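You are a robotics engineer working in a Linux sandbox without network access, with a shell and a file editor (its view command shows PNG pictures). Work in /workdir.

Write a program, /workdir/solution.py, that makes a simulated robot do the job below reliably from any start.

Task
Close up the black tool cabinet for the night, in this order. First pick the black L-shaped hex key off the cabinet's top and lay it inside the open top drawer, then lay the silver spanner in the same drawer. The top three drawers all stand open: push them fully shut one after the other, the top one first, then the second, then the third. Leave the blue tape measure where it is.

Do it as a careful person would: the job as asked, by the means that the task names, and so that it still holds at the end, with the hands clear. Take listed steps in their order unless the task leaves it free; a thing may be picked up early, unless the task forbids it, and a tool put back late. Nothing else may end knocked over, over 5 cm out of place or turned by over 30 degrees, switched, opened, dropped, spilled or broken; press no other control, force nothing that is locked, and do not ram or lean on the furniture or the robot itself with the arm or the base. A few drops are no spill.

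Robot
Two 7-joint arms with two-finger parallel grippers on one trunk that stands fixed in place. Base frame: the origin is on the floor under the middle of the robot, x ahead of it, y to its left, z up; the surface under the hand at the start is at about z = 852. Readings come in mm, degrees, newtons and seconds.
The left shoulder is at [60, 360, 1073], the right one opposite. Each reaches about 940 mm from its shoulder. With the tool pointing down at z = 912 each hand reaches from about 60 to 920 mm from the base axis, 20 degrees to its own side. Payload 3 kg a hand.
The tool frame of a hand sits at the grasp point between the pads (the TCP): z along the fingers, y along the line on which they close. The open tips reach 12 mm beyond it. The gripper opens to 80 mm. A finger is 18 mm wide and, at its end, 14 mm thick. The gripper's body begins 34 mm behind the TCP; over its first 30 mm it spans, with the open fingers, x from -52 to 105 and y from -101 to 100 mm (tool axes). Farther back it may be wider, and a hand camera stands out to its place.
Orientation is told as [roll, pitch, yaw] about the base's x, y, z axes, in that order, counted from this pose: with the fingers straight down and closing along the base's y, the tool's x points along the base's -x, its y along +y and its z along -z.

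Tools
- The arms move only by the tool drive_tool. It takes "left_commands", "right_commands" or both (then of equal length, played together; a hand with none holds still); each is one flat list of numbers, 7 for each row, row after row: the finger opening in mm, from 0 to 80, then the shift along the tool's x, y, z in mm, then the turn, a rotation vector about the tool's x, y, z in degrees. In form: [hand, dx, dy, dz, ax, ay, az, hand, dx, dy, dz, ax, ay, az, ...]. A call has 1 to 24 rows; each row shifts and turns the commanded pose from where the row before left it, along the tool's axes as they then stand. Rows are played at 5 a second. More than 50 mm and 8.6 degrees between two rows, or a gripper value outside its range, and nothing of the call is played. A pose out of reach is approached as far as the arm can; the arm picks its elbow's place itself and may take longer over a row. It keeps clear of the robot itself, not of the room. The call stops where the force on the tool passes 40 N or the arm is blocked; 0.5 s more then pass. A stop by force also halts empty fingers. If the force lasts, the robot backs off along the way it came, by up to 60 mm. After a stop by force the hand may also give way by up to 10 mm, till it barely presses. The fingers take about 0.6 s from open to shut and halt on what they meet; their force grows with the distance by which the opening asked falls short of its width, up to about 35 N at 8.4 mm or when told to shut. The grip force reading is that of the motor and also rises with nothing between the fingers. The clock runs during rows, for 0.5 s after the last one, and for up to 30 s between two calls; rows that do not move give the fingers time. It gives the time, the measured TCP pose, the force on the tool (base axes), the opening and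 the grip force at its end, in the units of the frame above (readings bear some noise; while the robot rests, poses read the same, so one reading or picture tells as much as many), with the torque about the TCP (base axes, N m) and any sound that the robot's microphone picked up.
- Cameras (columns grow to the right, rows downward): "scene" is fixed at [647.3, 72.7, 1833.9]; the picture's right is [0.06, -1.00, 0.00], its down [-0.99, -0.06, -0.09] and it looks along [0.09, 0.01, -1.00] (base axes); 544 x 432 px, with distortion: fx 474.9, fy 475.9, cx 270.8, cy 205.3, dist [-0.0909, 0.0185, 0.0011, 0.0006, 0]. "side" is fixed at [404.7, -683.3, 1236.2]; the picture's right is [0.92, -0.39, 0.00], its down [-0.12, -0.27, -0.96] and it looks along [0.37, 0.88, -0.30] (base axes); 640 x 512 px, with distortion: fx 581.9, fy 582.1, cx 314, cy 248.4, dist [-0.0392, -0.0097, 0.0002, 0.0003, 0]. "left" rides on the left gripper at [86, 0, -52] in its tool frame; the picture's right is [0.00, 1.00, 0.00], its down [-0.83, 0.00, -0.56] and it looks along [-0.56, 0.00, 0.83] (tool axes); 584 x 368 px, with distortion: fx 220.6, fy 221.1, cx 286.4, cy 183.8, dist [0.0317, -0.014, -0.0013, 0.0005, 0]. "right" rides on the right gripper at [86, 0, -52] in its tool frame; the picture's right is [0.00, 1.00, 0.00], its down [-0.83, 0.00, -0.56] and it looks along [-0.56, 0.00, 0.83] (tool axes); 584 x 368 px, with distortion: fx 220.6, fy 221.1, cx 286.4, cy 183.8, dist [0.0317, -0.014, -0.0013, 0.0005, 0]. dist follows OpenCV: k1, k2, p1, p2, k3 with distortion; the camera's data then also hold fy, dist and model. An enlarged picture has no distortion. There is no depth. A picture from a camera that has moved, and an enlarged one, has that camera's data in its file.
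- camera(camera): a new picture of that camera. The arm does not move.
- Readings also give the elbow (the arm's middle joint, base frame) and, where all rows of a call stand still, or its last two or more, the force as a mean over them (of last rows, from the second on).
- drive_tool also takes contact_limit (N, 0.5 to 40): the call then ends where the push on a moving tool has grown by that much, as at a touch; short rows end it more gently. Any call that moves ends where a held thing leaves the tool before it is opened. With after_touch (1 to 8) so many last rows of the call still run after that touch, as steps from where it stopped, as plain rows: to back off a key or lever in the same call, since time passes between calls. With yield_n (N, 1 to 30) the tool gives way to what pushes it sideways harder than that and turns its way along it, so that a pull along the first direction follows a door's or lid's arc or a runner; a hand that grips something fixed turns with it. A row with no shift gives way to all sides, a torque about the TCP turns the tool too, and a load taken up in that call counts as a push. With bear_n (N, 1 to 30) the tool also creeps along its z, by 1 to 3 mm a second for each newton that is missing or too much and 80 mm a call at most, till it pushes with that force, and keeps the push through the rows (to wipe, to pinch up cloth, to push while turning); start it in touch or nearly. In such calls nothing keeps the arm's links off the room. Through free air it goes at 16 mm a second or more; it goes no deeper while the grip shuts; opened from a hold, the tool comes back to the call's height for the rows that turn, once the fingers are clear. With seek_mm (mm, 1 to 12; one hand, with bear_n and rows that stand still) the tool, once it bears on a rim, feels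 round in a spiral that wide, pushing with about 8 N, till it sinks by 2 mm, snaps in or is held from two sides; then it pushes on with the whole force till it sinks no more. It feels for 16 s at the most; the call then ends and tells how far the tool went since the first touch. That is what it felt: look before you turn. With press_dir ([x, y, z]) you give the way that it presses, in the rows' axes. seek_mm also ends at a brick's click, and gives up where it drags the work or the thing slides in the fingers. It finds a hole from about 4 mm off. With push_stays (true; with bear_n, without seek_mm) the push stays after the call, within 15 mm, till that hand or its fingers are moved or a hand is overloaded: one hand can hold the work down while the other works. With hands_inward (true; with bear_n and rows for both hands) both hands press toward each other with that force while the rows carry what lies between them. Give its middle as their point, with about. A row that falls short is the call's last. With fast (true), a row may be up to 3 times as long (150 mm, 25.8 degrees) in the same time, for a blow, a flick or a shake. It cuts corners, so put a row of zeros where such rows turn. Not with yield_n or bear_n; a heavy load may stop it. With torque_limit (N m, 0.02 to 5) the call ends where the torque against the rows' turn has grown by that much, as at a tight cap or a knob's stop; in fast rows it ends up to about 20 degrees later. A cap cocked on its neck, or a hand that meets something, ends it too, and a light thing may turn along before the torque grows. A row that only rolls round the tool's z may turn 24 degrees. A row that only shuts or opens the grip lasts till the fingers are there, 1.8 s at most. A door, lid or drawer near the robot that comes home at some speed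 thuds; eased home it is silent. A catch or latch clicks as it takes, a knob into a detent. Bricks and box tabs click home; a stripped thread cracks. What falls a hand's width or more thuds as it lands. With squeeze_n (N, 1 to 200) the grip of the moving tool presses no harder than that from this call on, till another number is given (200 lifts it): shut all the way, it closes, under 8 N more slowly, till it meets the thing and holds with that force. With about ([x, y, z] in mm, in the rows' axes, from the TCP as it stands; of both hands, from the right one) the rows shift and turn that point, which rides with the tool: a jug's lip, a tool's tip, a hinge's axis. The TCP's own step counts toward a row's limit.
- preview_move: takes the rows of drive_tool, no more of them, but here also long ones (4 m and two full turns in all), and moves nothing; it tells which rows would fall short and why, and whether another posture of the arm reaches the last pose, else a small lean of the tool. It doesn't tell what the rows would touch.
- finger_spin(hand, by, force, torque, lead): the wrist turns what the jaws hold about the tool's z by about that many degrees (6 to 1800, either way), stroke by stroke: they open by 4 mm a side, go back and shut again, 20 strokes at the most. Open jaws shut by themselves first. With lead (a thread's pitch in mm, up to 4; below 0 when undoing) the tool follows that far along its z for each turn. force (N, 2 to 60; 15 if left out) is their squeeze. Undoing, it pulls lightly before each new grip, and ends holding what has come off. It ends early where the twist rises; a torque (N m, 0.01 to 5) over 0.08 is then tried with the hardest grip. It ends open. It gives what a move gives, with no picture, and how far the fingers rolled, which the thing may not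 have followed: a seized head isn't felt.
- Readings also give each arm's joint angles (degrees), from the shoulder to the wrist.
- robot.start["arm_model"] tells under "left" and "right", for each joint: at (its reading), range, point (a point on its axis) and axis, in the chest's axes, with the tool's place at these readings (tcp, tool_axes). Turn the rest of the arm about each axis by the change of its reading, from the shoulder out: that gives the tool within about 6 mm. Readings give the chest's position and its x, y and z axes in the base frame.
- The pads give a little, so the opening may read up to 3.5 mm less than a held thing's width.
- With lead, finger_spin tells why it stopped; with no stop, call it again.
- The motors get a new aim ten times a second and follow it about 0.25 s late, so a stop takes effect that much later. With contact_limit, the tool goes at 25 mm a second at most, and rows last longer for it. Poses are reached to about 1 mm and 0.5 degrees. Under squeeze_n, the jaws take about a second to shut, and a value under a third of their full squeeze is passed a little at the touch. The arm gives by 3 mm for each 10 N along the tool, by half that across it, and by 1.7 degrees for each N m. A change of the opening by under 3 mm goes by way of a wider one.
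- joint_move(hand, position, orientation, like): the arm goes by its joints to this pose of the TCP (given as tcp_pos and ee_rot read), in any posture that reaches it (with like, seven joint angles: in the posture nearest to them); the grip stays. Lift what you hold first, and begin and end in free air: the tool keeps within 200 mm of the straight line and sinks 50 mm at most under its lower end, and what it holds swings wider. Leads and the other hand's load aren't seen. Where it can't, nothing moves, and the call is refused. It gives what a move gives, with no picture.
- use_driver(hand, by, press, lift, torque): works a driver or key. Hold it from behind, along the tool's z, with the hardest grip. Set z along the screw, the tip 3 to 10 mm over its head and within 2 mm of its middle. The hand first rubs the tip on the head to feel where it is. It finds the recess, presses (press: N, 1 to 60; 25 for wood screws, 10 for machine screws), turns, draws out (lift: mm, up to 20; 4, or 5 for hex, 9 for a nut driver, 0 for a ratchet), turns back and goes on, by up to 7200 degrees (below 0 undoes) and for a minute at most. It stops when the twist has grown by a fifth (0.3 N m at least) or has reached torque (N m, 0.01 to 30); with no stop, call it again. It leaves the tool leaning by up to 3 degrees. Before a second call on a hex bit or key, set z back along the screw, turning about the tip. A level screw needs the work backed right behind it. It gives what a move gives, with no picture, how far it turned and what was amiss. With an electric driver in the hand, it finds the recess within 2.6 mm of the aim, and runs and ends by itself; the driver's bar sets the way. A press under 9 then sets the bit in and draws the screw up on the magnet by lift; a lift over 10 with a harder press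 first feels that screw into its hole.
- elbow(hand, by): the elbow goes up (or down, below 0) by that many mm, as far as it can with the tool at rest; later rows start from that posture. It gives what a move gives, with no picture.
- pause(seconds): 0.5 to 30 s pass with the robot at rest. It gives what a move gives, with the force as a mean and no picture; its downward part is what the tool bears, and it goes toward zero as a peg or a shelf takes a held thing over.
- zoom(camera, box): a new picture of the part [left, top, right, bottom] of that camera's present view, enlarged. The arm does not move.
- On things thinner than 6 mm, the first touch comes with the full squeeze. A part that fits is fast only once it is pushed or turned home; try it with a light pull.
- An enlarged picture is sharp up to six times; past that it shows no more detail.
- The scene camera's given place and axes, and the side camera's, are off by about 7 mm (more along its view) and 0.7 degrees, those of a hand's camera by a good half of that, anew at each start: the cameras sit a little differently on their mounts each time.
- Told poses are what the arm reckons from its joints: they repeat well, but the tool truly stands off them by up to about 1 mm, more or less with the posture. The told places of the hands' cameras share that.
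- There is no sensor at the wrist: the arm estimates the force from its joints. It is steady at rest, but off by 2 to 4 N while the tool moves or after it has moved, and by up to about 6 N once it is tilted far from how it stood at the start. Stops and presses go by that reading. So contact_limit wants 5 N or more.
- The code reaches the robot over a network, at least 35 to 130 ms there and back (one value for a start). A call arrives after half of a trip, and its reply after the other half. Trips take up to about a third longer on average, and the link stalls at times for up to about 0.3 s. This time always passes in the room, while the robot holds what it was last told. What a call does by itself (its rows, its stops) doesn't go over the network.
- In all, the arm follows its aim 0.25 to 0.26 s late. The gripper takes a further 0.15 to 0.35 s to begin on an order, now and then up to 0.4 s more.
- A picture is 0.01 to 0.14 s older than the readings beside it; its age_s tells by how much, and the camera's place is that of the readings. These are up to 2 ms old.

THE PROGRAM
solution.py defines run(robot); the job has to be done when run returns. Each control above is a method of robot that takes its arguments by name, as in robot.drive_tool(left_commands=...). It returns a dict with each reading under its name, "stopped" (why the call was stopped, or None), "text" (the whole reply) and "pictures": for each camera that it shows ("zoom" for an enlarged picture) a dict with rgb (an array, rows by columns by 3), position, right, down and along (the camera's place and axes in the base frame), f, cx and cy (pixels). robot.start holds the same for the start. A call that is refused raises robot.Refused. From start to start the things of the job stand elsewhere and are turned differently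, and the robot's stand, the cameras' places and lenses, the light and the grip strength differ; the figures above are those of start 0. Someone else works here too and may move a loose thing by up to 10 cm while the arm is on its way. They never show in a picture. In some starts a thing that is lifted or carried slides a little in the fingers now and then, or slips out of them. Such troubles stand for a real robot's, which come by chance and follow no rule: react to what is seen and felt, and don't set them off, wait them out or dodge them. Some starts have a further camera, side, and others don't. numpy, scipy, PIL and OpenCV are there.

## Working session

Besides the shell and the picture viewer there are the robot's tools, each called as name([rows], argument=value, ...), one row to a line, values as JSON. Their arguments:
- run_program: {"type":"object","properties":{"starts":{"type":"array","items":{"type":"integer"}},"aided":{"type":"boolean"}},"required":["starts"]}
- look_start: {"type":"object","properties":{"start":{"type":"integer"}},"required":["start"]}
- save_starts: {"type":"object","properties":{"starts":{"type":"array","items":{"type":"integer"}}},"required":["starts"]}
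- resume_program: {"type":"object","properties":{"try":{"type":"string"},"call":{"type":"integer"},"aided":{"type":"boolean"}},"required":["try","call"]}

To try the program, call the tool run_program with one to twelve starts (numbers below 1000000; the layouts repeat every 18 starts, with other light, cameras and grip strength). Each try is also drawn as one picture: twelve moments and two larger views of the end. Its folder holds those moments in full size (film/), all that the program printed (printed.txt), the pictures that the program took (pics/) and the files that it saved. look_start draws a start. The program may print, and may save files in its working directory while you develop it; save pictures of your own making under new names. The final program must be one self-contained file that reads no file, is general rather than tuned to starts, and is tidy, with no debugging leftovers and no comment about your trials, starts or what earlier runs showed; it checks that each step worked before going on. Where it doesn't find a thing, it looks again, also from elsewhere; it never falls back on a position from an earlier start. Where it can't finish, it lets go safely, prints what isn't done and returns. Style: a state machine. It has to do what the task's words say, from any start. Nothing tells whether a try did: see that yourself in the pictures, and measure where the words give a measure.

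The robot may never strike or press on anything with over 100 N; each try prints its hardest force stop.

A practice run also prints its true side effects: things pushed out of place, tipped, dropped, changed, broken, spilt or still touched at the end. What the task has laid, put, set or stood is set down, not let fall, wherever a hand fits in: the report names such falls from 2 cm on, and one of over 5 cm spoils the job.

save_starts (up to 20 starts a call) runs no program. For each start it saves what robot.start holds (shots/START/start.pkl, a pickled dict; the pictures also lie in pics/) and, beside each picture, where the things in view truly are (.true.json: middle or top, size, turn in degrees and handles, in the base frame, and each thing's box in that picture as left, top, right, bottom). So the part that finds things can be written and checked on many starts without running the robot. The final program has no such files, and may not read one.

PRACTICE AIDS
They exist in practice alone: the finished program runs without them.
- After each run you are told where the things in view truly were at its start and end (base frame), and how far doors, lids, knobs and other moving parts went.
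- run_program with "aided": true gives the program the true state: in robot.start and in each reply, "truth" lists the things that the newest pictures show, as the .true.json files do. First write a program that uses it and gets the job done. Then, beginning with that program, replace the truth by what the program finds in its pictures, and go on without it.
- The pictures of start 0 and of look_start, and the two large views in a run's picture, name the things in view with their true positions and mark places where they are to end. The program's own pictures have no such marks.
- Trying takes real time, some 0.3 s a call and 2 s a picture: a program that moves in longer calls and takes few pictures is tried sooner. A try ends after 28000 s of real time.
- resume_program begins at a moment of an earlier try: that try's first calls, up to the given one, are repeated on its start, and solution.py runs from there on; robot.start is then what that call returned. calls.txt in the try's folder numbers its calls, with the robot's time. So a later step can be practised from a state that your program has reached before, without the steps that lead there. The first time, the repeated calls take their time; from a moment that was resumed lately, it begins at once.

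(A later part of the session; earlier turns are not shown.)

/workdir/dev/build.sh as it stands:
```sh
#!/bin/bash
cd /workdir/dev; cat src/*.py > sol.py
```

```bash
cd /workdir/dev; sed -n 880,1300p sol.py
```

```text
    dark = ((1.0 - brighter) * sample(view.free, top)).astype(np.float32)
    best = -np.inf, Cabinet(np.array([2000.0, 0.0]), 0.0)
    for yaw in np.arange(-90.0, 91.0, 1.5):
        along, across = chart.turned_slopes(top_slopes, yaw)
        low_along, low_across = chart.turned_slopes(low_slopes, yaw)
        handle = chart.mean(-low_along, 0.0, 0.0, -HALF_HANDLE, HALF_HANDLE)
        score = (chart.mean(along, DEPTH, DEPTH, -HALF_WIDTH, HALF_WIDTH)
                 + 0.5 * chart.mean(along, RIM, RIM, -HALF_DRAWER, HALF_DRAWER)
                 + cv2.dilate(handle, np.ones((75, 1)), anchor=(0, 74))
                 + 2.0 * chart.mean(chart.turned(dark, yaw), 10.0, DEPTH - 10.0, 10.0 - HALF_WIDTH, HALF_WIDTH - 10.0))
        for side in (-1, 1):
            score += side * (0.8 * chart.mean(across, 0.0, DEPTH, side * HALF_WIDTH, side * HALF_WIDTH)
                             + 0.3 * chart.mean(low_across, -100.0, 0.0, side * HALF_DRAWER, side * HALF_DRAWER))
            score -= 0.2 * chart.mean(along, 0.0, 0.0, side * (HALF_WIDTH - 25.0), side * HALF_WIDTH)
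        value, at = chart.peak(score, yaw)
        if value > best[0] and turn(at, -yaw)[0] > 300.0:
            best = value, Cabinet(at, yaw)
    return best


def measure_opening(view, cabinet, index):
    """How far a drawer is out, from where its dark inside ends at the bright handle.

    Gives 0 if no inside shows, and None if the place is hidden.
    """
    eye, z = cabinet.from_base(view.position), HANDLE_Z + 4.0 - index * DRAWER_STEP
    overhangs = [(0.0, RIM_Z)] + [(-HANDLE, HANDLE_Z - upper * DRAWER_STEP - down)
                                  for upper in range(index) for down in (0.0, LIP)]
    covered = max(0.0, *((eye[0] - a) * (eye[2] - z) / (eye[2] - height) - eye[0] for a, height in overhangs))
    outs = np.arange(covered + 12.0, 460.0)
    grid = np.stack(np.broadcast_arrays(-outs[:, None], np.arange(-280.0, 281.0, 5.0), z), axis=-1)
    pixels = view.project(cabinet.to_base(grid))
    seen = sample(view.free, pixels) > 0.99
    light = np.ma.median(np.ma.array(sample(view.grey, pixels) + 8.0, mask=~seen), axis=1).filled(np.nan)
    light[seen.sum(axis=1) < 15] = np.nan
    mat = view.project(cabinet.to_base(Chart((DEPTH / 2, 0.0), 200.0, 10.0).points(TOP_Z)))
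    if np.median(light[:5]) > 1.7 * np.percentile(sample(view.grey, mat) + 8.0, 40):
        return 0.0
    for i in range(len(outs) - 32):
        if np.isnan(light[i:i + 9]).any():
            break
        if light[i + 8] > 1.7 * light[i]:
            return outs[i + np.nanargmax(light[i + 2:i + 31] - light[i:i + 29])] + 1.0 + HANDLE_ROOT
    return None


class Survey:
    """Fits the cabinet's place, its top drawer's opening and the cameras' mounts to the edges in the pictures."""

    SPREAD = np.array([80.0, 80.0, 6.0, 80.0, 4.0, 4.0, 9.0, 0.45, 0.45, 0.45] + [2.5, 2.5, 5.0, 0.25, 0.25, 0.25] * 2)
    MOUNTS = {"scene": slice(4, 10), "left": slice(10, 16), "right": slice(16, 22)}
    BLEED = 0.27                          # pixels by which a bright side spreads into a dark one

    def __init__(self):
        self.state, self.guess, self.doubt, self.marks = np.zeros(22), np.zeros(22), self.SPREAD, []
        self.drawn = 0.0                  # how far the top drawer was drawn out since it was measured

    def mount(self, camera):
        return self.state[self.MOUNTS[camera]]

    def begin(self, cabinet):
        self.guess[:4] = *cabinet.at, cabinet.yaw, cabinet.out[0]
        self.state[:], self.marks = self.guess, []

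    def cabinet(self):
        """The cabinet as fitted; the lower drawers, which the top one hides, are taken to be as far out."""
        return Cabinet(self.state[:2].copy(), self.state[2], [self.state[3] + self.drawn, self.state[3], self.state[3]])

    def edges(self, view, with_drawer):
        """The cabinet's edges in sight, in pieces that have their brighter side to the right.

        A point's fourth number tells whether it moves with the drawer, and its fifth whether the edge
        is plain enough to be measured; the others only help to tell the plain ones from their neighbours.
        """
        eye, out, lines = self.cabinet().from_base(view.position), self.state[3], []
        middle = np.array([DEPTH / 2, 0.0, 0.0, 0.0, 0.0])
        for facing in (0.0, 90.0, 180.0, 270.0):
            reach, half = (HALF_WIDTH, DEPTH / 2) if facing % 180.0 else (DEPTH / 2, HALF_WIDTH)
            inside = reach - RIM - turn(eye - middle[:3], -facing)[0]
            band = view.focal[0] * (RIM_Z - TOP_Z) * inside / (inside ** 2 + (eye[2] - TOP_Z) ** 2)
            from_afar = view.camera == "scene"
            ridges = [(reach - RIM - 0.7, TOP_Z, -1.0, 1.0)] if band > 2.5 else []
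            if band > 2.5 or (from_afar and band > 0.5):
                ridges.append((reach - RIM, RIM_Z - 1.0, 1.0, 0.0))
            if facing != 180.0 and inside > 0.0:
                ridges.append((reach - 0.5, RIM_Z - 1.5, 1.0, float(from_afar and band <= 2.5)))
            if facing == 180.0 and from_afar and inside < -90.0:
                ridges.append((reach - 0.5, RIM_Z - 1.5, -1.0, 1.0))
            lines += [middle + turn([(x, end * way * (half - 20.0), z, 0.0, plain) for end in (-1, 1)], facing)
                      for x, z, way, plain in ridges]
        inner = -10.0 - max(eye[0], 0.0) * (RIM_Z - WALL_Z) / (eye[2] - RIM_Z)
        if with_drawer and inner > 70.0 - out:
            lines += [[(a, side * HALF_DRAWER, WALL_Z, 0.0, 1.0) for a in (inner, 30.0 - out)[::side]]
                      for side in (-1, 1) if side * eye[1] < HALF_DRAWER - 15.0]
        if with_drawer and inner > 10.0 - out and (view.camera == "scene" or eye[0] > PANEL - out):
            ridges = ([(HANDLE_ROOT, PANEL_Z, 1.0), (PANEL - 3.0, PANEL_Z, 0.0)] if eye[0] > PANEL - out
                      else [(HANDLE_ROOT, HANDLE_Z, 1.0)])
            lines += [[(a, b, z, 1.0, plain) for b in (290.0, -290.0)] for a, z, plain in ridges]
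        return np.concatenate([cut(*line) for line in lines])

    @staticmethod
    def placed(points, state):
        """Points in the base frame; those of the fingers, which have three numbers, are so already."""
        if points.shape[-1] == 3:
            return points
        return turn(points[..., :3] - points[..., 3:4] * (state[3], 0.0, 0.0), state[2]) + (*state[:2], 0.0)

    def across(self, view, points, normals):
        """Where points lie in the picture, measured along their normals, and how that changes with the state."""
        def at(state):
            return (view.project(self.placed(points, state), state[self.MOUNTS[view.camera]]) * normals).sum(axis=1)

        here, rates = at(self.state), np.zeros((len(points), len(self.state)))
        for i in np.r_[0:4, self.MOUNTS[view.camera]]:
            rates[:, i] = (at(self.state + 0.01 * np.eye(len(self.state))[i]) - here) / 0.01
        return here, rates

    def match(self, view, pieces, ranges):
        """Mark edges in a picture, near where the best of all changes of the state within the ranges puts them."""
        on_cabinet, ends, rows = pieces.shape[-1] > 3, self.placed(pieces, self.state), np.arange(len(pieces))
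        pixels = view.project(ends[:, :1] + np.linspace(0.05, 0.95, 10)[:, None] * np.diff(ends, axis=1))
        runs = pixels[:, -1] - pixels[:, 0]
        normals, offsets = unit(np.c_[-runs[:, 1], runs[:, 0]] + 1e-9), np.arange(-80, 81) / 2
        grid = pixels[:, :, None] + offsets[:, None] * normals[:, None, None]
        profile = cv2.GaussianBlur(sample(view.grey, grid).mean(axis=1), (7, 1), 1.2) + 8.0
        in_sight = sample(view.free if on_cabinet else np.ones_like(view.free), grid).min(axis=1)
        free = cv2.erode(in_sight, np.ones((1, 9))) > 0.99
        slope = np.gradient(profile, axis=1) * free * (np.linalg.norm(runs, axis=1) > 3.0)[:, None]
        support = cv2.GaussianBlur(np.clip(slope / np.sqrt(profile), -0.2, 1.2).astype(np.float32), (13, 1), 2.0)
        here, rates = self.across(view, pieces.mean(axis=1), normals)
        steps = (np.linspace(-reach, reach, count) for reach, count in ranges.values())
        changes = np.stack(np.meshgrid(*steps), axis=-1).reshape(-1, len(ranges))
        tried = np.clip(np.round(2.0 * changes @ rates[:, list(ranges)].T).astype(np.int16) + 80, 6, 154)
        window = tried[support[rows, tried].sum(axis=1).argmax()][:, None] + np.arange(-5, 6)
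        peak = window[rows, slope[rows[:, None], window].argmax(axis=1)]
        before, top, after = (slope[rows, peak + step] for step in (-1, 0, 1))
        found = (top > 0.035 * profile[rows, peak]) & (top > before) & (top >= after) & (before > 0.0) & (after > 0.0)
        if on_cabinet:
            found &= pieces[:, 0, 4] > 0.5
        fraction = 0.25 * (before - after) / np.minimum(before - 2.0 * top + after, -1e-6)
        target = here + self.BLEED + offsets[peak] + fraction
        spread = np.hypot(0.6, (7.0 if view.camera == "scene" else 2.0) * np.linalg.norm(rates[:, :2], axis=1))
        if found.any():
            self.marks.append((view, *(each[found] for each in (pieces.mean(axis=1), normals, target, spread))))

    def solve(self):
        """Fit the state to all marks, heeding stray ones less and less."""
        if not self.marks:
            return
        parts = zip(*((*self.across(*mark[:3]), *mark[3:]) for mark in self.marks))
        here, rates, target, spread = (np.concatenate(part) for part in parts)
        weights, prior = spread ** -2.0, (self.guess - self.state) / self.SPREAD ** 2
        for tolerance in (6.0, 3.0, 1.5, 1.0, 0.7, 0.7, 0.7):
            system = rates.T @ (weights[:, None] * rates) + np.diag(self.SPREAD ** -2.0)
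            change = np.linalg.solve(system, rates.T @ (weights * (target - here)) + prior)
            weights = spread ** -2.0 / (1.0 + ((target - here - rates @ change) / (tolerance * spread)) ** 2) ** 2
        self.state += change
        self.doubt = np.sqrt(np.diag(np.linalg.inv(system)))

    def add(self, view, leeway, with_drawer=False):
        """Take in a picture in which the cabinet may be off by the leeway."""
        first, kept = self.MOUNTS[view.camera].start, len(self.marks)
        for share in (1.0, 0.2):
            del self.marks[kept:]
            if len(view.fingers):
                ranges = {i: (3.5 * share * max(self.doubt[i], 0.4), 21) for i in range(first, first + 3)}
                self.match(view, view.fingers, ranges)
                if share == 1.0:
                    self.solve()
            count = 2 * int(np.clip(leeway * share / 3.0, 3.0, 11.0)) + 1
            ranges = {0: (leeway * share, count), 1: (leeway * share, count), 2: (0.06 * leeway * share, 7)}
            if with_drawer:
                ranges[3] = (min(leeway, 20.0) * share, 11)
            if view.camera == "scene":
                ranges[first + 2] = (20.0 * share, 5)
            self.match(view, self.edges(view, with_drawer), ranges)
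            self.solve()


class Stencil:
    """How a flat thing looks from above: strokes (x0, y0, x1, y1, radius) less holes.

    It is brighter or darker than the ground by the given contrast at least. A dark bar may
    have a shining top facet, which is filled in up to the given width.
    """

    def __init__(self, shape, strokes, holes, contrast, facet=0, mirrors=(1.0,)):
        self.shape, self.facet, self.mirrors = shape, facet, mirrors
        self.tone, self.least = np.sign(contrast), abs(contrast)
        points = np.stack(np.meshgrid(np.arange(-100.0, 115.0), np.arange(-50.0, 51.0)), axis=-1).reshape(-1, 2)
        distances = np.array([self.distance(points, stroke) for stroke in strokes])
        outside = np.max([distances.min(axis=0), *(-self.distance(points, hole) for hole in holes)], axis=0)
        near = outside < 6.0
        self.points, self.inside, zones = points[near], outside[near] < 0.0, distances.argmin(axis=0)[near]
        self.weights = np.where(self.inside, 1.0 / self.inside.sum(), -1.0 / (~self.inside).sum())
        x0, y0, x1, y1, _ = np.array(strokes)[zones].T
        left = (x1 - x0) * (self.points[:, 1] - y0) > (y1 - y0) * (self.points[:, 0] - x0)
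        self.bodies = [(zones == zone) & self.inside for zone in range(len(strokes))]
        self.flanks = [[flank for side in (left, ~left) if (flank := (zones == zone) & ~self.inside & side).any()]
                       for zone in range(len(strokes))]

    @staticmethod
    def distance(points, stroke):
        offsets, run = points - stroke[:2], np.subtract(stroke[2:4], stroke[:2])
        share = np.clip(offsets @ run / max(run @ run, 1.0), 0.0, 1.0)
        return np.linalg.norm(offsets - share[:, None] * run, axis=1) - stroke[4]

    def layers(self, view, cabinet, chart, z):
        """A surface's tones, counted upward toward the thing's own, and which of its cells are in sight."""
        points = chart.points(z + 5.0)
        pixels = view.project(cabinet.to_base(points))
        shown = cabinet.shows(points, cabinet.from_base(view.position))
        known = (shown & (sample(view.free, pixels) > 0.99)).astype(np.float32)
        tones = float(self.tone) * np.log(sample(cv2.GaussianBlur(view.grey, (0, 0), 0.7), pixels) / 30.0 + 0.2)
        tones = np.where(known > 0.0, tones, cv2.blur(tones * known, (61, 61)) / (cv2.blur(known, (61, 61)) + 1e-3))
        if self.facet:
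            disc = cv2.getStructuringElement(cv2.MORPH_ELLIPSE, (self.facet, self.facet))
            tones = cv2.morphologyEx(cv2.GaussianBlur(tones, (0, 0), 0.7), cv2.MORPH_CLOSE, disc)
        return tones, known

    def relief(self, tones, known):
        """By how much each cell stands out from the ground round it."""
        ground = cv2.medianBlur(np.clip(55.0 * tones + 128.5, 0.0, 255.0).astype(np.uint8), 35 if self.facet else 51)
        return np.clip(tones - (ground.astype(np.float32) - 128.0) / 55.0, 0.0, 6.0 * self.least) * known

    def candidates(self, chart, relief, z):
        """The few places where the stencil fits best on a coarse grid."""
        coarse, half, found = cv2.pyrDown(relief), 50, []
        for mirror, yaw in itertools.product(self.mirrors, np.arange(0.0, 360.0, 5.0)):
            points = turn((self.points - self.shape.balance) * (1.0, mirror), yaw)
            cells = np.round(points / (2.0 * chart.cell)).astype(int) + half
            kernel = np.zeros((2 * half + 1, 2 * half + 1), np.float32)
            np.add.at(kernel, tuple(cells.T), self.weights)
            fit = cv2.filter2D(coarse, -1, kernel, borderType=cv2.BORDER_CONSTANT)
            row, column = np.unravel_index(fit.argmax(), fit.shape)
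            at = chart.places[2 * row, 2 * column] - turn(np.multiply(self.shape.balance, (1.0, mirror)), yaw)
            found.append(Thing(self.shape, at, yaw, z, mirror, float(fit.max())))
        best = []
        for thing in sorted(found, key=lambda each: -each.score):
            if len(best) < 6 and all(thing.apart(other) > 20.0 for other in best):
                best.append(thing)
        return best

    def under(self, chart, layer, thing):
        """A layer's values at the stencil's points."""
        return sample(layer, ((thing.spot(self.points) - chart.places[0, 0]) / chart.cell)[None, :, ::-1])[0]

    def contrasts(self, chart, tones, known, thing):
        """How well each stroke in sight stands out from both its sides; 1 is just credible."""
        tones, seen = self.under(chart, tones, thing), self.under(chart, known, thing) > 0.9
        steps = [tones[body & seen].mean() - max(tones[flank & seen].mean() for flank in flanks)
                 for body, flanks in zip(self.bodies, self.flanks)
                 if seen[body].mean() > 0.4 and all(seen[flank].mean() > 0.2 for flank in flanks)]
        return [6.0 * np.tanh(step / (6.0 * self.least)) for step in steps]

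    def settle(self, chart, relief, known, rough):
        """Fit a candidate closely."""
        def changed(change):
            return rough.moved(rough.middle, change[:2], change[2])

        def misfit(change):
            return 1e-3 * self.least * (change @ change) - self.under(chart, relief, changed(change)) @ weights

        weights = self.weights * self.under(chart, known, rough)
        options = {"initial_simplex": np.r_[[[-0.5] * 3], 2.0 * np.eye(3)], "xatol": 0.1, "fatol": 1.0}
        return changed(minimize(misfit, np.zeros(3), method="Nelder-Mead", options=options).x)

    def find(self, view, cabinet, z, middle, reach):
        """The best match on a surface round a place, or None. It is scored by its faintest stroke above all."""
        chart, matches = Chart(middle, reach, 1.0), []
        tones, known = self.layers(view, cabinet, chart, z)
        relief = self.relief(tones, known)
        for rough in self.candidates(chart, relief, z) if known.sum() > 2000.0 else ():
            thing = self.settle(chart, relief, known, rough)
            contrasts = self.contrasts(chart, tones, known, thing)
            share = len(contrasts) / len(self.bodies)
            if share > 0.6 and cabinet.has_room_for(thing):
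                thing.score = share ** 1.5 * (min(contrasts) + np.mean(contrasts)) / 2
                matches.append(thing)
        return max(matches, key=lambda thing: thing.score, default=None)

    def has_left(self, view, cabinet, thing):
        """Whether a picture shows that the thing no longer lies where it did."""
        chart = Chart(thing.middle, 125.0, 1.0)
        contrasts = self.contrasts(chart, *self.layers(view, cabinet, chart, thing.z), thing)
        return bool(contrasts) and np.mean(contrasts) < 0.7


STENCILS = {
    KEY: Stencil(KEY, ((0, 0, 50, 0, 4.8), (50, 0, 100, 0, 4.8), (0, 8, 0, 36, 4.8)),
                 (), -0.09, facet=9, mirrors=(1.0, -1.0)),
    SPANNER: Stencil(SPANNER, ((-76, 0, -76, 0, 11.0), (-64, 0, -4, 0, 5.8), (-4, 0, 56, 0, 6.8), (73, 0, 73, 0, 15.0)),
                     ((-76, 0, -76, 0, 6.3), (77, 0, 95, 0, 6.5)), 0.12)}


def draw_tape(chart, z, eye, tape):
    """The tape measure's blue side discs and button, as an eye sees them against a level plane."""
    def drum(*rings):
        angles = np.radians(np.arange(0.0, 360.0, 20.0))
        return [(radius * np.cos(angle) - 2.5, side * y, 33.0 + radius * np.sin(angle))
                for radius, y in rings for angle in angles]

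    side, image = np.sign(turn(eye[:2] - tape.at, -tape.yaw)[1]), np.zeros(chart.places.shape[:2], np.float32)
    far_disc, near_disc = drum((25.5, -15.0), (24.5, -18.0)), drum((25.5, 15.0), (24.5, 18.0))
    case, label = drum((26.0, -15.0), (32.5, -10.0), (32.5, 10.0), (26.0, 15.0)), drum((14.0, 18.0))
    button = [(x, y, height) for x, height in ((13.0, 66.0), (24.0, 66.0), (29.0, 56.0)) for y in (-7.0, 7.0)]
    for blue, points in ((1.0, far_disc), (0.0, case), (1.0, near_disc), (0.3, label), (1.0, button)):
        points = turn(points, tape.yaw) + (*tape.at, tape.z)
        places = eye[:2] + (points[:, :2] - eye[:2]) * (z - eye[2]) / (points[:, 2:] - eye[2])
        cells = np.round(16.0 * (places - chart.places[0, 0]) / chart.cell).astype(np.int32)
        cv2.fillConvexPoly(image, cv2.convexHull(cells[:, ::-1].copy()), blue, shift=4)
    return cv2.GaussianBlur(image, (0, 0), 1.2)


def find_tape(view, cabinet):
    """The tape measure on the cabinet's top; a score of 1 is just credible."""
    z, eye, chart = TOP_Z + 45.0, cabinet.from_base(view.position), Chart((DEPTH / 2, 0.0), HALF_WIDTH, 3.0)
    colours = np.log(cv2.GaussianBlur(view.rgb, (0, 0), 0.8) + 12.0)
    blue = colours[..., 2] - (colours[..., 0] + colours[..., 1]) / 2
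    pixels = view.project(cabinet.to_base(chart.points(z)))
    known = (sample(view.free, pixels) > 0.99) & (np.abs(chart.places[..., 0] - DEPTH / 2) < DEPTH / 2)
    if known.sum() < 300 or eye[2] < z + 60.0:
        return None
    cast = np.median(sample(blue, pixels)[known])
    blue = (np.clip((blue - cast - 0.12) / 0.25, 0.0, 1.0) * view.free).astype(np.float32)
    mass, at = chart.peak(cv2.blur(sample(blue, pixels) * known, (19, 19)), 0.0)
    if mass < 0.03:
        return None
    tape = Thing(TAPE, at, 0.0)
    for angles in (np.arange(0.0, 360.0, 10.0), np.arange(-20.0, 21.0, 4.0)):
        wide, close, fits = Chart(tape.at, 135.0, 1.5), Chart(tape.at, 99.0, 1.5), []
        seen = sample(blue, view.project(cabinet.to_base(wide.points(z))))
        for yaw in tape.yaw + angles:
            fit = cv2.matchTemplate(seen, draw_tape(close, z, eye, Thing(TAPE, tape.at, yaw)), cv2.TM_CCORR_NORMED)
            shift = (np.array(np.unravel_index(fit.argmax(), fit.shape)) - wide.half + close.half) * wide.cell
            fits.append(Thing(TAPE, tape.at + shift, yaw, score=float(fit.max()) / 0.6))
        tape = max(fits, key=lambda each: each.score)
    return tape


# ---------------------------------------------------------------- moving

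class Rig:
    """The robot's calls, with poses in the cabinet's frame."""

    def __init__(self, robot):
        self.robot = robot
        self.now = dict(robot.start)
        self.opening = {hand: 80.0 for hand in HANDS}
        self.refer_to(Cabinet(np.zeros(2), 0.0))

    def refer_to(self, cabinet):
        self.cabinet = cabinet
        self.arms = {hand: Arm(hand, self.robot.start, cabinet) for hand in HANDS}

    def call(self, name, **arguments):
        reply = getattr(self.robot, name)(**arguments)
        self.now.update(reply)
        return reply

    def rest(self, seconds=0.5):
        self.call("pause", seconds=seconds)

    def frame(self, hand):
        """The measured TCP and tool axes in the base frame."""
        turned = Rotation.from_euler("xyz", self.now[f"{hand}_ee_rot"], degrees=True)
        return np.array(self.now[f"{hand}_tcp_pos"], float), turned.as_matrix() @ TOOL_DOWN

    def pose(self, hand):
        position, axes = self.frame(hand)
        yaw, pitch = np.degrees([np.arctan2(-axes[0, 1], axes[1, 1]), np.arctan2(axes[2, 0], -axes[2, 2])])
        pose = np.array([*self.cabinet.from_base(position), yaw - self.cabinet.yaw, pitch])
        return self.arms[hand].unwound(pose, self.joints(hand)[6])

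    def to_base(self, pose):
        """A pose's TCP and tool axes in the base frame."""
        return self.cabinet.to_base(pose[:3]), turn(tool_axes(pose).T, self.cabinet.yaw).T

    def joints(self, hand):
        return np.array(self.now[f"{hand}_joint angles"], float)

    def gap(self, hand):
        return self.now[f"{hand}_finger_gap"]

    def spheres(self, hand):
        """The whole arm as it stands, in the base frame."""
        gripper = carried(np.r_[BODY, finger_spheres(self.gap(hand))], self.pose(hand))
        spheres = np.r_[self.arms[hand].links(self.joints(hand)), gripper]
        return np.c_[self.cabinet.to_base(spheres[:, :3]), spheres[:, 3]]

    def rows(self, hand, poses):
        position, axes = self.frame(hand)
        rows = []
        for pose in poses:
            to_position, to_axes = self.to_base(pose)
            rows.append([self.opening[hand], *((to_position - position) @ axes),
                         *Rotation.from_matrix(axes.T @ to_axes).as_rotvec(degrees=True)])
            position, axes = to_position, to_axes
        return np.array(rows)

    def reaches(self, hand, waypoints):
        """Whether the robot itself expects to get along this way."""
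        for step in (120.0, 250.0, 2000.0):
            rows = self.rows(hand, between([self.pose(hand), *waypoints], step, step / 4))
            if len(rows) <= 24:
                break
        try:
            reply = self.robot.preview_move(**{f"{hand}_commands": rows.ravel().tolist()})
        except self.robot.Refused:
            return True
        return "fall short" not in reply["text"]

    def follow(self, hand, poses, **options):
        """Drive through the poses, one a row; tells why it stopped early, else None."""
        rows = self.rows(hand, poses)
        for part in np.array_split(rows, -(-len(rows) // 24)):
            stopped = self.call("drive_tool", **{f"{hand}_commands": part.ravel().tolist()}, **options)["stopped"]
            if stopped:
                return stopped
        return None
```

```bash
cd /workdir/dev; sed -n 1300,1791p sol.py
```

```text
    def move(self, hand, waypoints, step=35.0, turn_step=7.0, **options):
        return self.follow(hand, between([self.pose(hand), *waypoints], step, turn_step), **options)

    def swing(self, hand, pose, swivel):
        """Go to a nearby pose by the joints, which settles where the elbow is."""
        joints = self.arms[hand].posture(pose, swivel)
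        if joints is not None:
            position, axes = self.to_base(pose)
            angles = Rotation.from_matrix(axes @ TOOL_DOWN).as_euler("xyz", degrees=True)
            try:
                return self.call("joint_move", hand=hand, position=position.tolist(), orientation=angles.tolist(),
                                 like=joints.tolist())["stopped"]
            except self.robot.Refused:
                pass
        return self.move(hand, [pose])

    def miss(self, hand, pose):
        """How far the hand is from a pose, a degree counted as 2 mm."""
        error = self.pose(hand) - pose
        return float(np.linalg.norm([*error[:3], 2.0 * wrap(error[3]), 2.0 * error[4]]))

    def trim(self, hand, pose, within=1.8):
        """Let the arm come to rest and take out what it lacks of a pose; False if it is far off."""
        for _ in range(2):
            self.rest()
            if not within < self.miss(hand, pose) < 25.0:
                break
            self.move(hand, [pose], step=4.0, turn_step=2.0)
        return self.miss(hand, pose) < 4.0

    def grip(self, hand, opening):
        if opening != self.opening[hand]:
            self.opening[hand] = float(opening)
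            self.call("drive_tool", **{f"{hand}_commands": [self.opening[hand], 0, 0, 0, 0, 0, 0] * 3})

    def touch_down(self, hand, pose):
        """Lower the hand gently till it touches something; gives its height over the pose then."""
        if not self.move(hand, [shifted(pose, z=4.0)], step=5.0, contact_limit=8.0):
            self.move(hand, [shifted(pose, z=-6.0)], step=0.7, contact_limit=5.0)
        self.rest()
        return self.pose(hand)[2] - pose[2]


class Eyes:
    """Takes pictures and keeps what they showed: the cabinet's place and where the things lie."""

    def __init__(self, rig):
        self.rig, self.survey, self.things = rig, Survey(), {}
        self.scene = self.view("scene", rig.robot.start["pictures"]["scene"])

    def view(self, camera, picture):
        view = View(camera, picture, self.survey.mount(camera))
        for hand in HANDS:
            if hand == camera:
                view.show_fingers(*self.rig.frame(hand), self.rig.gap(hand))
            else:
                view.hide(self.rig.spheres(hand))
        return view

    def look(self, camera):
        return self.view(camera, self.rig.robot.camera(camera=camera)["pictures"][camera])

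    def close_up(self, a0, a1, z):
        """The scene camera's enlarged picture of a stretch of the cabinet, over its whole width."""
        corners = np.array([(a, b, z) for a in (a0, a1) for b in (-HALF_WIDTH, HALF_WIDTH)])
        pixels = np.clip(self.scene.project(self.rig.cabinet.to_base(corners)), 0.0, self.scene.grey.shape[::-1])
        low, high = pixels.min(axis=0).astype(int), pixels.max(axis=0).astype(int)
        if (high - low).min() < 40:
            return self.look("scene")
        reply = self.rig.robot.zoom(camera="scene", box=[*low.tolist(), *high.tolist()])
        return self.view("scene", reply["pictures"]["zoom"])

    def measure(self, view, leeway, with_drawer=False):
        """Refine the cabinet's place from a picture."""
        self.survey.add(view.without(self.rig.cabinet, self.things.values()), leeway, with_drawer)
        self.rig.refer_to(self.survey.cabinet())

    def note_pull(self, distance):
        """The top drawer has come out by so much more, with what lies in it."""
        self.survey.drawn += distance
        self.rig.refer_to(self.survey.cabinet())
        for thing in self.things.values():
            if thing.z == FLOOR_Z:
                thing.at = thing.at - (distance, 0.0)

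    def others(self, shape):
        return [thing for thing in self.things.values() if thing.shape is not shape]

    def has_left(self, hand, thing):
        view = self.look(hand).without(self.rig.cabinet, self.others(thing.shape))
        return STENCILS[thing.shape].has_left(view, self.rig.cabinet, thing)

    def scan(self, view, wanted, z, middle, reach):
        """Search a surface round a place for a thing, and note any others that show; tells whether it is there."""
        cabinet = self.rig.cabinet
        if z == TOP_Z:
            tape, old = find_tape(view, cabinet), self.things.get(TAPE)
            if tape and tape.score > (1.3 if old else 1.0) and (not old or np.linalg.norm(tape.at - old.at) > 30.0):
                self.things[TAPE] = tape
        found = False
        for shape in (SPANNER, KEY):
            old = self.things.get(shape)
            if shape is wanted or not old or old.z == z:
                brighter = [thing for thing in self.others(shape) if thing.shape is not KEY]
                thing = STENCILS[shape].find(view.without(cabinet, brighter), cabinet, z, middle, reach)
                if thing and thing.score > (1.0 if shape is wanted else 1.6):
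                    self.things[shape], found = thing, found or shape is wanted
        return found


# ---------------------------------------------------------------- the job

class State(Enum):
    LOCATE = auto()        # find the cabinet
    SURVEY = auto()        # measure it closely with a hand's camera
    SEEK = auto()          # find the next thing
    APPROACH = auto()      # plan how to take it, and go over it
    AIM = auto()           # look at it again and come down to just above it
    SLIDE = auto()         # draw it to where the fingers can take it
    PINCH = auto()         # take hold of it
    CARRY = auto()         # lift it and bring it over the drawer
    PUT_BACK = auto()      # set it down where it lay, as its way is blocked
    RECOVER = auto()       # look where it went after it slipped
    WIDEN = auto()         # draw the drawer out further, so that what fell in comes to lie flat, in sight and in reach
    LAY = auto()           # set it down and let go
    CONFIRM = auto()       # see that it lies in the drawer
    SHUT = auto()          # push the next drawer home
    INSPECT = auto()       # withdraw and see that all is shut
    GIVE_UP = auto()
    END = auto()


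class Job:
    """The state machine. Each state has a method of its name, which returns the next state."""

    LOOKOUTS = (("left", 0.0), ("left", 40.0), ("right", -40.0), ("right", 0.0))
    VISITS = {State.LOCATE: 1 + len(LOOKOUTS), State.SURVEY: 3, State.SEEK: 14,
              State.APPROACH: 30, State.AIM: 40, State.SHUT: 4}

    def __init__(self, robot):
        self.rig = Rig(robot)
        self.eyes = Eyes(self.rig)
        self.to_lay, self.to_shut, self.mishaps = [KEY, SPANNER], [0, 1, 2], []
        self.at_work, self.hand = set(HANDS), None
        self.touch, self.failed, self.doubted = None, [], None
        self.visits, self.misses, self.inspections = Counter(), 0, 0

    def run(self):
        state = State.LOCATE
        while state is not State.END:
            self.visits[state] += 1
            if self.visits[state] > self.VISITS.get(state, 20):
                state = State.GIVE_UP
            try:
                state = getattr(self, state.name.lower())()
            except Exception as trouble:
                print(f"Step {state.name} broke off: {trouble!r}")
                state = State.END if state is State.GIVE_UP else State.GIVE_UP
        left = ([f"the {shape.name} isn't laid in the drawer" for shape in self.to_lay]
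                + [f"the {DRAWERS[index]} drawer isn't shut" for index in self.to_shut])
        if left:
            print("Not done: " + "; ".join(left) + ".", *self.mishaps)
        elif self.mishaps:
            print("The three drawers are shut, but not all is done.", *self.mishaps)
        else:
            print("The hex key and the spanner are laid in the top drawer, and the three drawers are shut.")

    # ------------------------------------------------------------ shared steps

    def planner(self, without=None):
        return Planner(self.rig.cabinet, self.rig.arms, self.eyes.others(without), self.failed)

    def next_step(self):
        self.touch, self.failed, self.doubted = None, [], None
        self.visits, self.misses = Counter(), 0
        if self.to_lay:
            return State.APPROACH if self.to_lay[0] in self.eyes.things else State.SEEK
        return State.SHUT if self.to_shut else State.INSPECT

    def glide(self, hand, waypoints, swivel):
        """Go along a way by the joints; tells why it stopped early, else None."""
        for pose, lean in self.planner().hops(hand, self.rig.pose(hand), waypoints, swivel):
            stopped = self.rig.swing(hand, pose, lean)
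            if stopped:
                return stopped
        return None

    def park(self, hands):
        for hand in sorted(self.at_work & set(hands)):
            planner = self.planner()
            pose = planner.parking(hand, self.rig.cabinet.from_base(self.eyes.scene.position))
            way = planner.route(hand, self.rig.pose(hand), pose, self.rig.opening[hand])
            if not self.glide(hand, way, (planner.elbow(hand, [pose]) or (0.0,))[0]):
                self.at_work.discard(hand)
            self.rig.rest()

    def travel(self, hand, pose, swivel, opening):
        """Bring an empty hand to a pose, with the other one out of its way; tells whether it got there."""
        self.park(set(HANDS) - {hand})
        self.at_work.add(hand)
        self.hand = hand
        way = self.planner().route(hand, self.rig.pose(hand), pose, max(opening, self.rig.opening[hand]))
        self.rig.grip(hand, min(opening, self.rig.opening[hand]))
        stopped = self.glide(hand, way, swivel)
        self.rig.grip(hand, opening)
        return not stopped and self.rig.trim(hand, pose)

    def withdraw(self):
        """Lift the empty hand straight off the surface under it, and open it for a clear view."""
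        pose = self.rig.pose(self.hand)
        lifted = shifted(pose, z=max(HOVER_UP, TOP_Z + tip_drop(pose[4]) + HOVER_UP - pose[2]))
        self.rig.move(self.hand, [lifted, backed(lifted, HOVER_BACK)] if pose[2] > TOP_Z else [lifted], step=12.0)
        self.rig.grip(self.hand, 80.0)
        self.rig.rest()

    def let_go(self, pose):
        """Ease the held thing off the surface that it has touched, release it there and withdraw."""
        self.rig.move(self.hand, [shifted(pose, z=self.rig.pose(self.hand)[2] + 1.0 - pose[2])])
        self.rig.grip(self.hand, self.touch.width + RELEASE)
        self.withdraw()

    def choose(self, like=None):
        """A pinch for the next thing if there is one, else a slide; but a touch like the given one before all."""
        thing = self.eyes.things[self.to_lay[0]]
        planner = self.planner(without=thing.shape)
        touches = ((like and (planner.picks if like.width else planner.slides)(thing, like))
                   or planner.picks(thing) or planner.slides(thing))
        return touches[0] if touches else None

    def holding(self):
        if not (self.touch and self.touch.width) or self.rig.opening[self.hand]:
            return False
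        return self.touch.width - 5.0 < self.rig.gap(self.hand) < self.touch.width + 4.0

    def borne_out(self, thing):
        """Whether a new sighting puts the thing where a doubted one did."""
        return self.doubted is not None and self.doubted is not thing and self.doubted.apart(thing) < 8.0

    # ------------------------------------------------------------ finding the cabinet and the things

    def locate(self):
        """Look from above and, where that didn't serve, round the room with the hands' cameras."""
        if self.visits[State.LOCATE] == 1:
            self.rig.refer_to(search_cabinet(self.eyes.scene)[1])
            self.park(HANDS)
            views = [self.eyes.look("scene"), self.eyes.scene]
        else:
            hand, yaw = self.LOOKOUTS[self.visits[State.LOCATE] - 2]
            place = self.rig.cabinet.from_base((400.0, 180.0 * SIDE[hand], 1230.0))
            self.travel(hand, np.array([*place, yaw - self.rig.cabinet.yaw, 0.0]), 0.0, 80.0)
            views = [self.eyes.look(hand)]
        for view in views:
            score, cabinet = search_cabinet(view)
            cabinet.out[0] = measure_opening(view, cabinet, 0)
            if score > 2.5 and cabinet.out[0]:
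                self.eyes.survey.begin(cabinet)
                self.eyes.measure(view, 20.0 if view.camera == "scene" else 30.0, with_drawer=True)
                return State.SURVEY
        return State.LOCATE

    def survey(self):
        """Look back over the front rim at the drawer."""
        choices = itertools.product(HANDS, ((0.0, 155.0), (30.0, 125.0)), (-240.0, -150.0, -50.0, 50.0, 150.0, 240.0))
        stands = self.planner().stands((hand, np.array([a, b, TRAVEL_Z - 10.0, -SIDE[hand] * yaw, 0.0]))
                                       for hand, (a, yaw), b in choices)
        elsewhere = [stand for stand in stands if self.rig.miss(*stand[:2]) > 40.0]
        for hand, pose, swivel in elsewhere[self.visits[State.SURVEY] - 1:][:1]:
            if self.travel(hand, pose, swivel, 80.0):
                self.eyes.measure(self.eyes.look(hand), 25.0, with_drawer=True)
                if self.eyes.survey.doubt[3] < 2.0:
                    return State.SEEK
        return State.SURVEY

    def seek(self):
        """Search the whole top and the drawer: from above and, where that didn't serve, with a hand's camera."""
        wanted, out = self.to_lay[0], self.rig.cabinet.out[0]
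        surfaces = ((TOP_Z, 0.0, DEPTH), (FLOOR_Z, -out, 0.0))
        self.misses += 1
        if self.misses % 2:
            self.park(HANDS)
            for z, a0, a1 in surfaces:
                if self.eyes.scan(self.eyes.close_up(a0, a1, z), wanted, z, ((a0 + a1) / 2, 0.0), HALF_WIDTH):
                    return State.APPROACH
            return State.SEEK
        for a, b in ((130.0, 190.0), (130.0, 0.0), (130.0, -190.0), (-130.0, -150.0), (-130.0, 150.0)):
            stands = (stand for back in (0.0, 60.0, 120.0) for stand in self.planner().stands(
                (hand, np.array([a - back, b, TRAVEL_Z + 20.0, yaw, 34.0]))
                for hand in HANDS for yaw in (135.0, 180.0, 225.0)))
            for hand, pose, swivel in itertools.islice(stands, 1):
                if self.travel(hand, pose, swivel, 80.0):
                    view = self.eyes.look(hand)
                    self.eyes.measure(view, 8.0)
                    if any(self.eyes.scan(view, wanted, z, (a + 50.0, b), 260.0) for z, _, _ in surfaces):
                        return State.APPROACH
        self.eyes.things.pop(wanted, None)
        return State.WIDEN if self.visits[State.LAY] or self.visits[State.RECOVER] else State.SEEK

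    # ------------------------------------------------------------ laying a thing in the drawer

    def approach(self):
        self.touch = touch = self.choose()
        if touch is None:
            self.failed = []
            return State.WIDEN if self.eyes.things[self.to_lay[0]].z == FLOOR_Z else State.SEEK
        if self.travel(touch.hand, touch.hover, touch.swivel, 80.0):
            return State.AIM
        self.failed.append(touch)
        return State.APPROACH

    def aim(self):
        hand, planned, old = self.hand, self.touch, self.eyes.things[self.to_lay[0]]
        view = self.eyes.look(hand)
        self.eyes.measure(view, 8.0)
        if self.eyes.scan(view, old.shape, old.z, old.middle, 200.0):
            self.misses = 0
        elif not self.borne_out(old):
            self.doubted = old
            return State.SEEK
        self.touch = touch = planned and self.choose(like=planned)
        if not (touch and touch.resembles(planned)):
            self.failed += [planned] if planned else []
            return State.APPROACH
        if not self.rig.reaches(hand, [*touch.approach, *touch.way]):
            self.failed.append(touch)
            return State.APPROACH
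        self.rig.grip(hand, touch.opening)
        if self.rig.move(hand, touch.approach[:3], step=12.0, turn_step=4.0) or not self.rig.trim(hand, touch.above):
            self.failed.append(touch)
        elif not touch.width:
            return State.SLIDE
        elif self.borne_out(touch.thing) or not self.eyes.has_left(hand, touch.thing):
            return State.PINCH
        self.doubted = touch.thing
        self.rig.move(hand, [touch.hover], step=12.0)
        self.rig.grip(hand, 80.0)
        self.rig.rest()
        return State.AIM

    def slide(self):
        touch, hand = self.touch, self.hand
        height = self.rig.touch_down(hand, touch.pose)
        if -5.5 < height < 4.0:
            self.rig.move(hand, [shifted(touch.pose, z=height - 1.0)])
            self.rig.move(hand, [shifted(touch.way[0], z=height - 1.0)], step=6.0, turn_step=2.0, contact_limit=20.0)
            self.rig.rest()
            self.eyes.things[touch.thing.shape] = touch.taken_to(self.rig.pose(hand))
        self.withdraw()
        self.failed.append(touch)
        self.touch = None
        return State.AIM

    def pinch(self):
        touch, hand = self.touch, self.hand
        if self.rig.touch_down(hand, touch.pose) < 2.8:
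            self.rig.grip(hand, 0.0)
            self.rig.rest()
            if self.holding():
                return State.CARRY
            self.rig.grip(hand, touch.opening)
        self.withdraw()
        self.failed.append(touch)
        self.doubted = touch.thing
        return State.AIM

    def carry(self):
        touch, hand = self.touch, self.hand
        stopped = self.rig.move(hand, touch.way[:1], step=8.0)
        if not stopped and self.holding():
            stopped = self.glide(hand, touch.way[1:-1], touch.swivel)
        if not stopped and self.holding():
            stopped = not self.rig.trim(hand, touch.way[-2])
        if not self.holding():
            return State.RECOVER
        return State.PUT_BACK if stopped else State.LAY

    def put_back(self):
        touch, hand = self.touch, self.hand
        pose = self.rig.pose(hand)
        self.failed.append(touch)
        for waypoint in (shifted(pose, z=touch.way[0][2] - pose[2]), touch.way[0]):
            if self.rig.move(hand, [waypoint], step=12.0, turn_step=4.0) and self.holding():
                return State.GIVE_UP
            if not self.holding():
                return State.RECOVER
        self.rig.touch_down(hand, touch.pose)
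        self.let_go(touch.pose)
        return State.AIM

    def recover(self):
        shape, place = self.to_lay[0], self.rig.pose(self.hand)[:2]
        del self.eyes.things[shape]
        if self.visits[State.RECOVER] > 1:
            self.failed.append(self.touch)
        self.rig.grip(self.hand, self.touch.width + RELEASE)
        self.withdraw()
        view = self.eyes.look(self.hand)
        levels = (TOP_Z, FLOOR_Z) if place[0] > 0.0 else (FLOOR_Z, TOP_Z)
        return State.APPROACH if any(self.eyes.scan(view, shape, z, place, 230.0) for z in levels) else State.SEEK

    def widen(self):
        pull = self.visits[State.WIDEN] < 4 and self.planner().pull()
        if not pull:
            shape = self.to_lay.pop(0)
            where = "lies in the drawer as it fell" if shape in self.eyes.things else "wasn't seen again"
            self.mishaps.append(f"The {shape.name} left the hand and {where}.")
            return self.next_step()
        hand, (above, behind, end), swivel = pull
        if self.travel(hand, above, swivel, 0.0) and self.rig.reaches(hand, [behind, end]):
            if not self.rig.move(hand, [behind], step=5.0, contact_limit=8.0):
                self.rig.move(hand, [end], step=4.0, contact_limit=22.0)
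                self.rig.rest()
                pose = self.rig.pose(hand)
                self.eyes.note_pull(max(0.0, PANEL + 9.0 - pose[0] - self.rig.cabinet.out[0]))
                self.rig.move(hand, [shifted(pose, a=12.0)], step=6.0)
            self.withdraw()
        self.misses = 0
        return State.SEEK

    def lay(self):
        touch, berth = self.touch, self.touch.way[-1]
        height = self.rig.touch_down(self.hand, berth)
        if not self.holding():
            return State.RECOVER
        if height > 15.0:
            return State.PUT_BACK
        self.let_go(berth)
        self.eyes.things[touch.thing.shape] = replace(touch.taken_to(berth), z=FLOOR_Z)
        return State.CONFIRM

    def confirm(self):
        laid = self.eyes.things[self.to_lay[0]]
        if not self.eyes.scan(self.eyes.look(self.hand), laid.shape, FLOOR_Z, laid.middle, 130.0):
            self.park(HANDS)
            view = self.eyes.close_up(-self.rig.cabinet.out[0], 0.0, FLOOR_Z)
            if not self.eyes.scan(view, laid.shape, FLOOR_Z, laid.middle, 200.0):
                return State.SEEK
        self.to_lay.pop(0)
        return self.next_step()

    # ------------------------------------------------------------ shutting the drawers

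    def shut(self):
        index, cabinet = self.to_shut[0], self.rig.cabinet
        if index or self.failed:
            cabinet.out[index] = measure_opening(self.eyes.look("scene"), cabinet, index) or cabinet.out[index]
        self.eyes.things = {shape: thing for shape, thing in self.eyes.things.items() if thing.z == TOP_Z}
        pushes = self.planner().pushes(index, self.hand)
        if not pushes:
            return State.GIVE_UP
        push, hand = pushes[0], pushes[0].hand
        self.failed.append(push)
        if not (self.travel(hand, push.stations[0], push.swivel, 0.0) and self.rig.reaches(hand, push.stations[1:])):
            return State.SHUT
        quick = np.linspace(push.length, 20.0, int(push.length / 15.0) + 2)[1:]
        if not self.rig.follow(hand, [push.pose(out) for out in quick], contact_limit=22.0):
            self.rig.follow(hand, [push.pose(out) for out in np.arange(18.5, -11.0, -1.25)], contact_limit=15.0)
        self.rig.rest()
        end = self.rig.pose(hand)
        left = push.pose(0.0)[0] - end[0]
        self.rig.move(hand, [shifted(end, a=-70.0)], step=12.0)
        self.rig.rest()
        if left > 5.0:
            cabinet.out[index] = left
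            return State.SHUT
        cabinet.out[self.to_shut.pop(0)] = 0.0
        return self.next_step()

    def inspect(self):
        self.park(HANDS)
        view, cabinet = self.eyes.look("scene"), self.rig.cabinet
        cabinet.out = [measure_opening(view, cabinet, index) or 0.0 for index in range(3)]
        self.to_shut = [index for index in range(3) if cabinet.out[index]]
        self.inspections += 1
        return self.next_step() if self.to_shut and self.inspections < 3 else State.END

    def give_up(self):
        """Set down whatever is held, where it came from or else on what is under it, and withdraw."""
        if self.holding():
            self.put_back()
        if self.holding():
            pose = self.rig.pose(self.hand)
            floor = shifted(pose, z=FLOOR_Z + tip_drop(pose[4]) - pose[2])
            self.rig.touch_down(self.hand, floor)
            self.let_go(floor)
        self.park(HANDS)
        return State.END


def run(robot):
    Job(robot).run()
```

```bash
cd /workdir/dev; ./build.sh; cp sol.py ../solution.py; rm -rf src_v20; cp -r src src_v20; md5sum ../solution.py
```

```text
79ee82af43765f23ca71beaea0b4c010  ../solution.py
```

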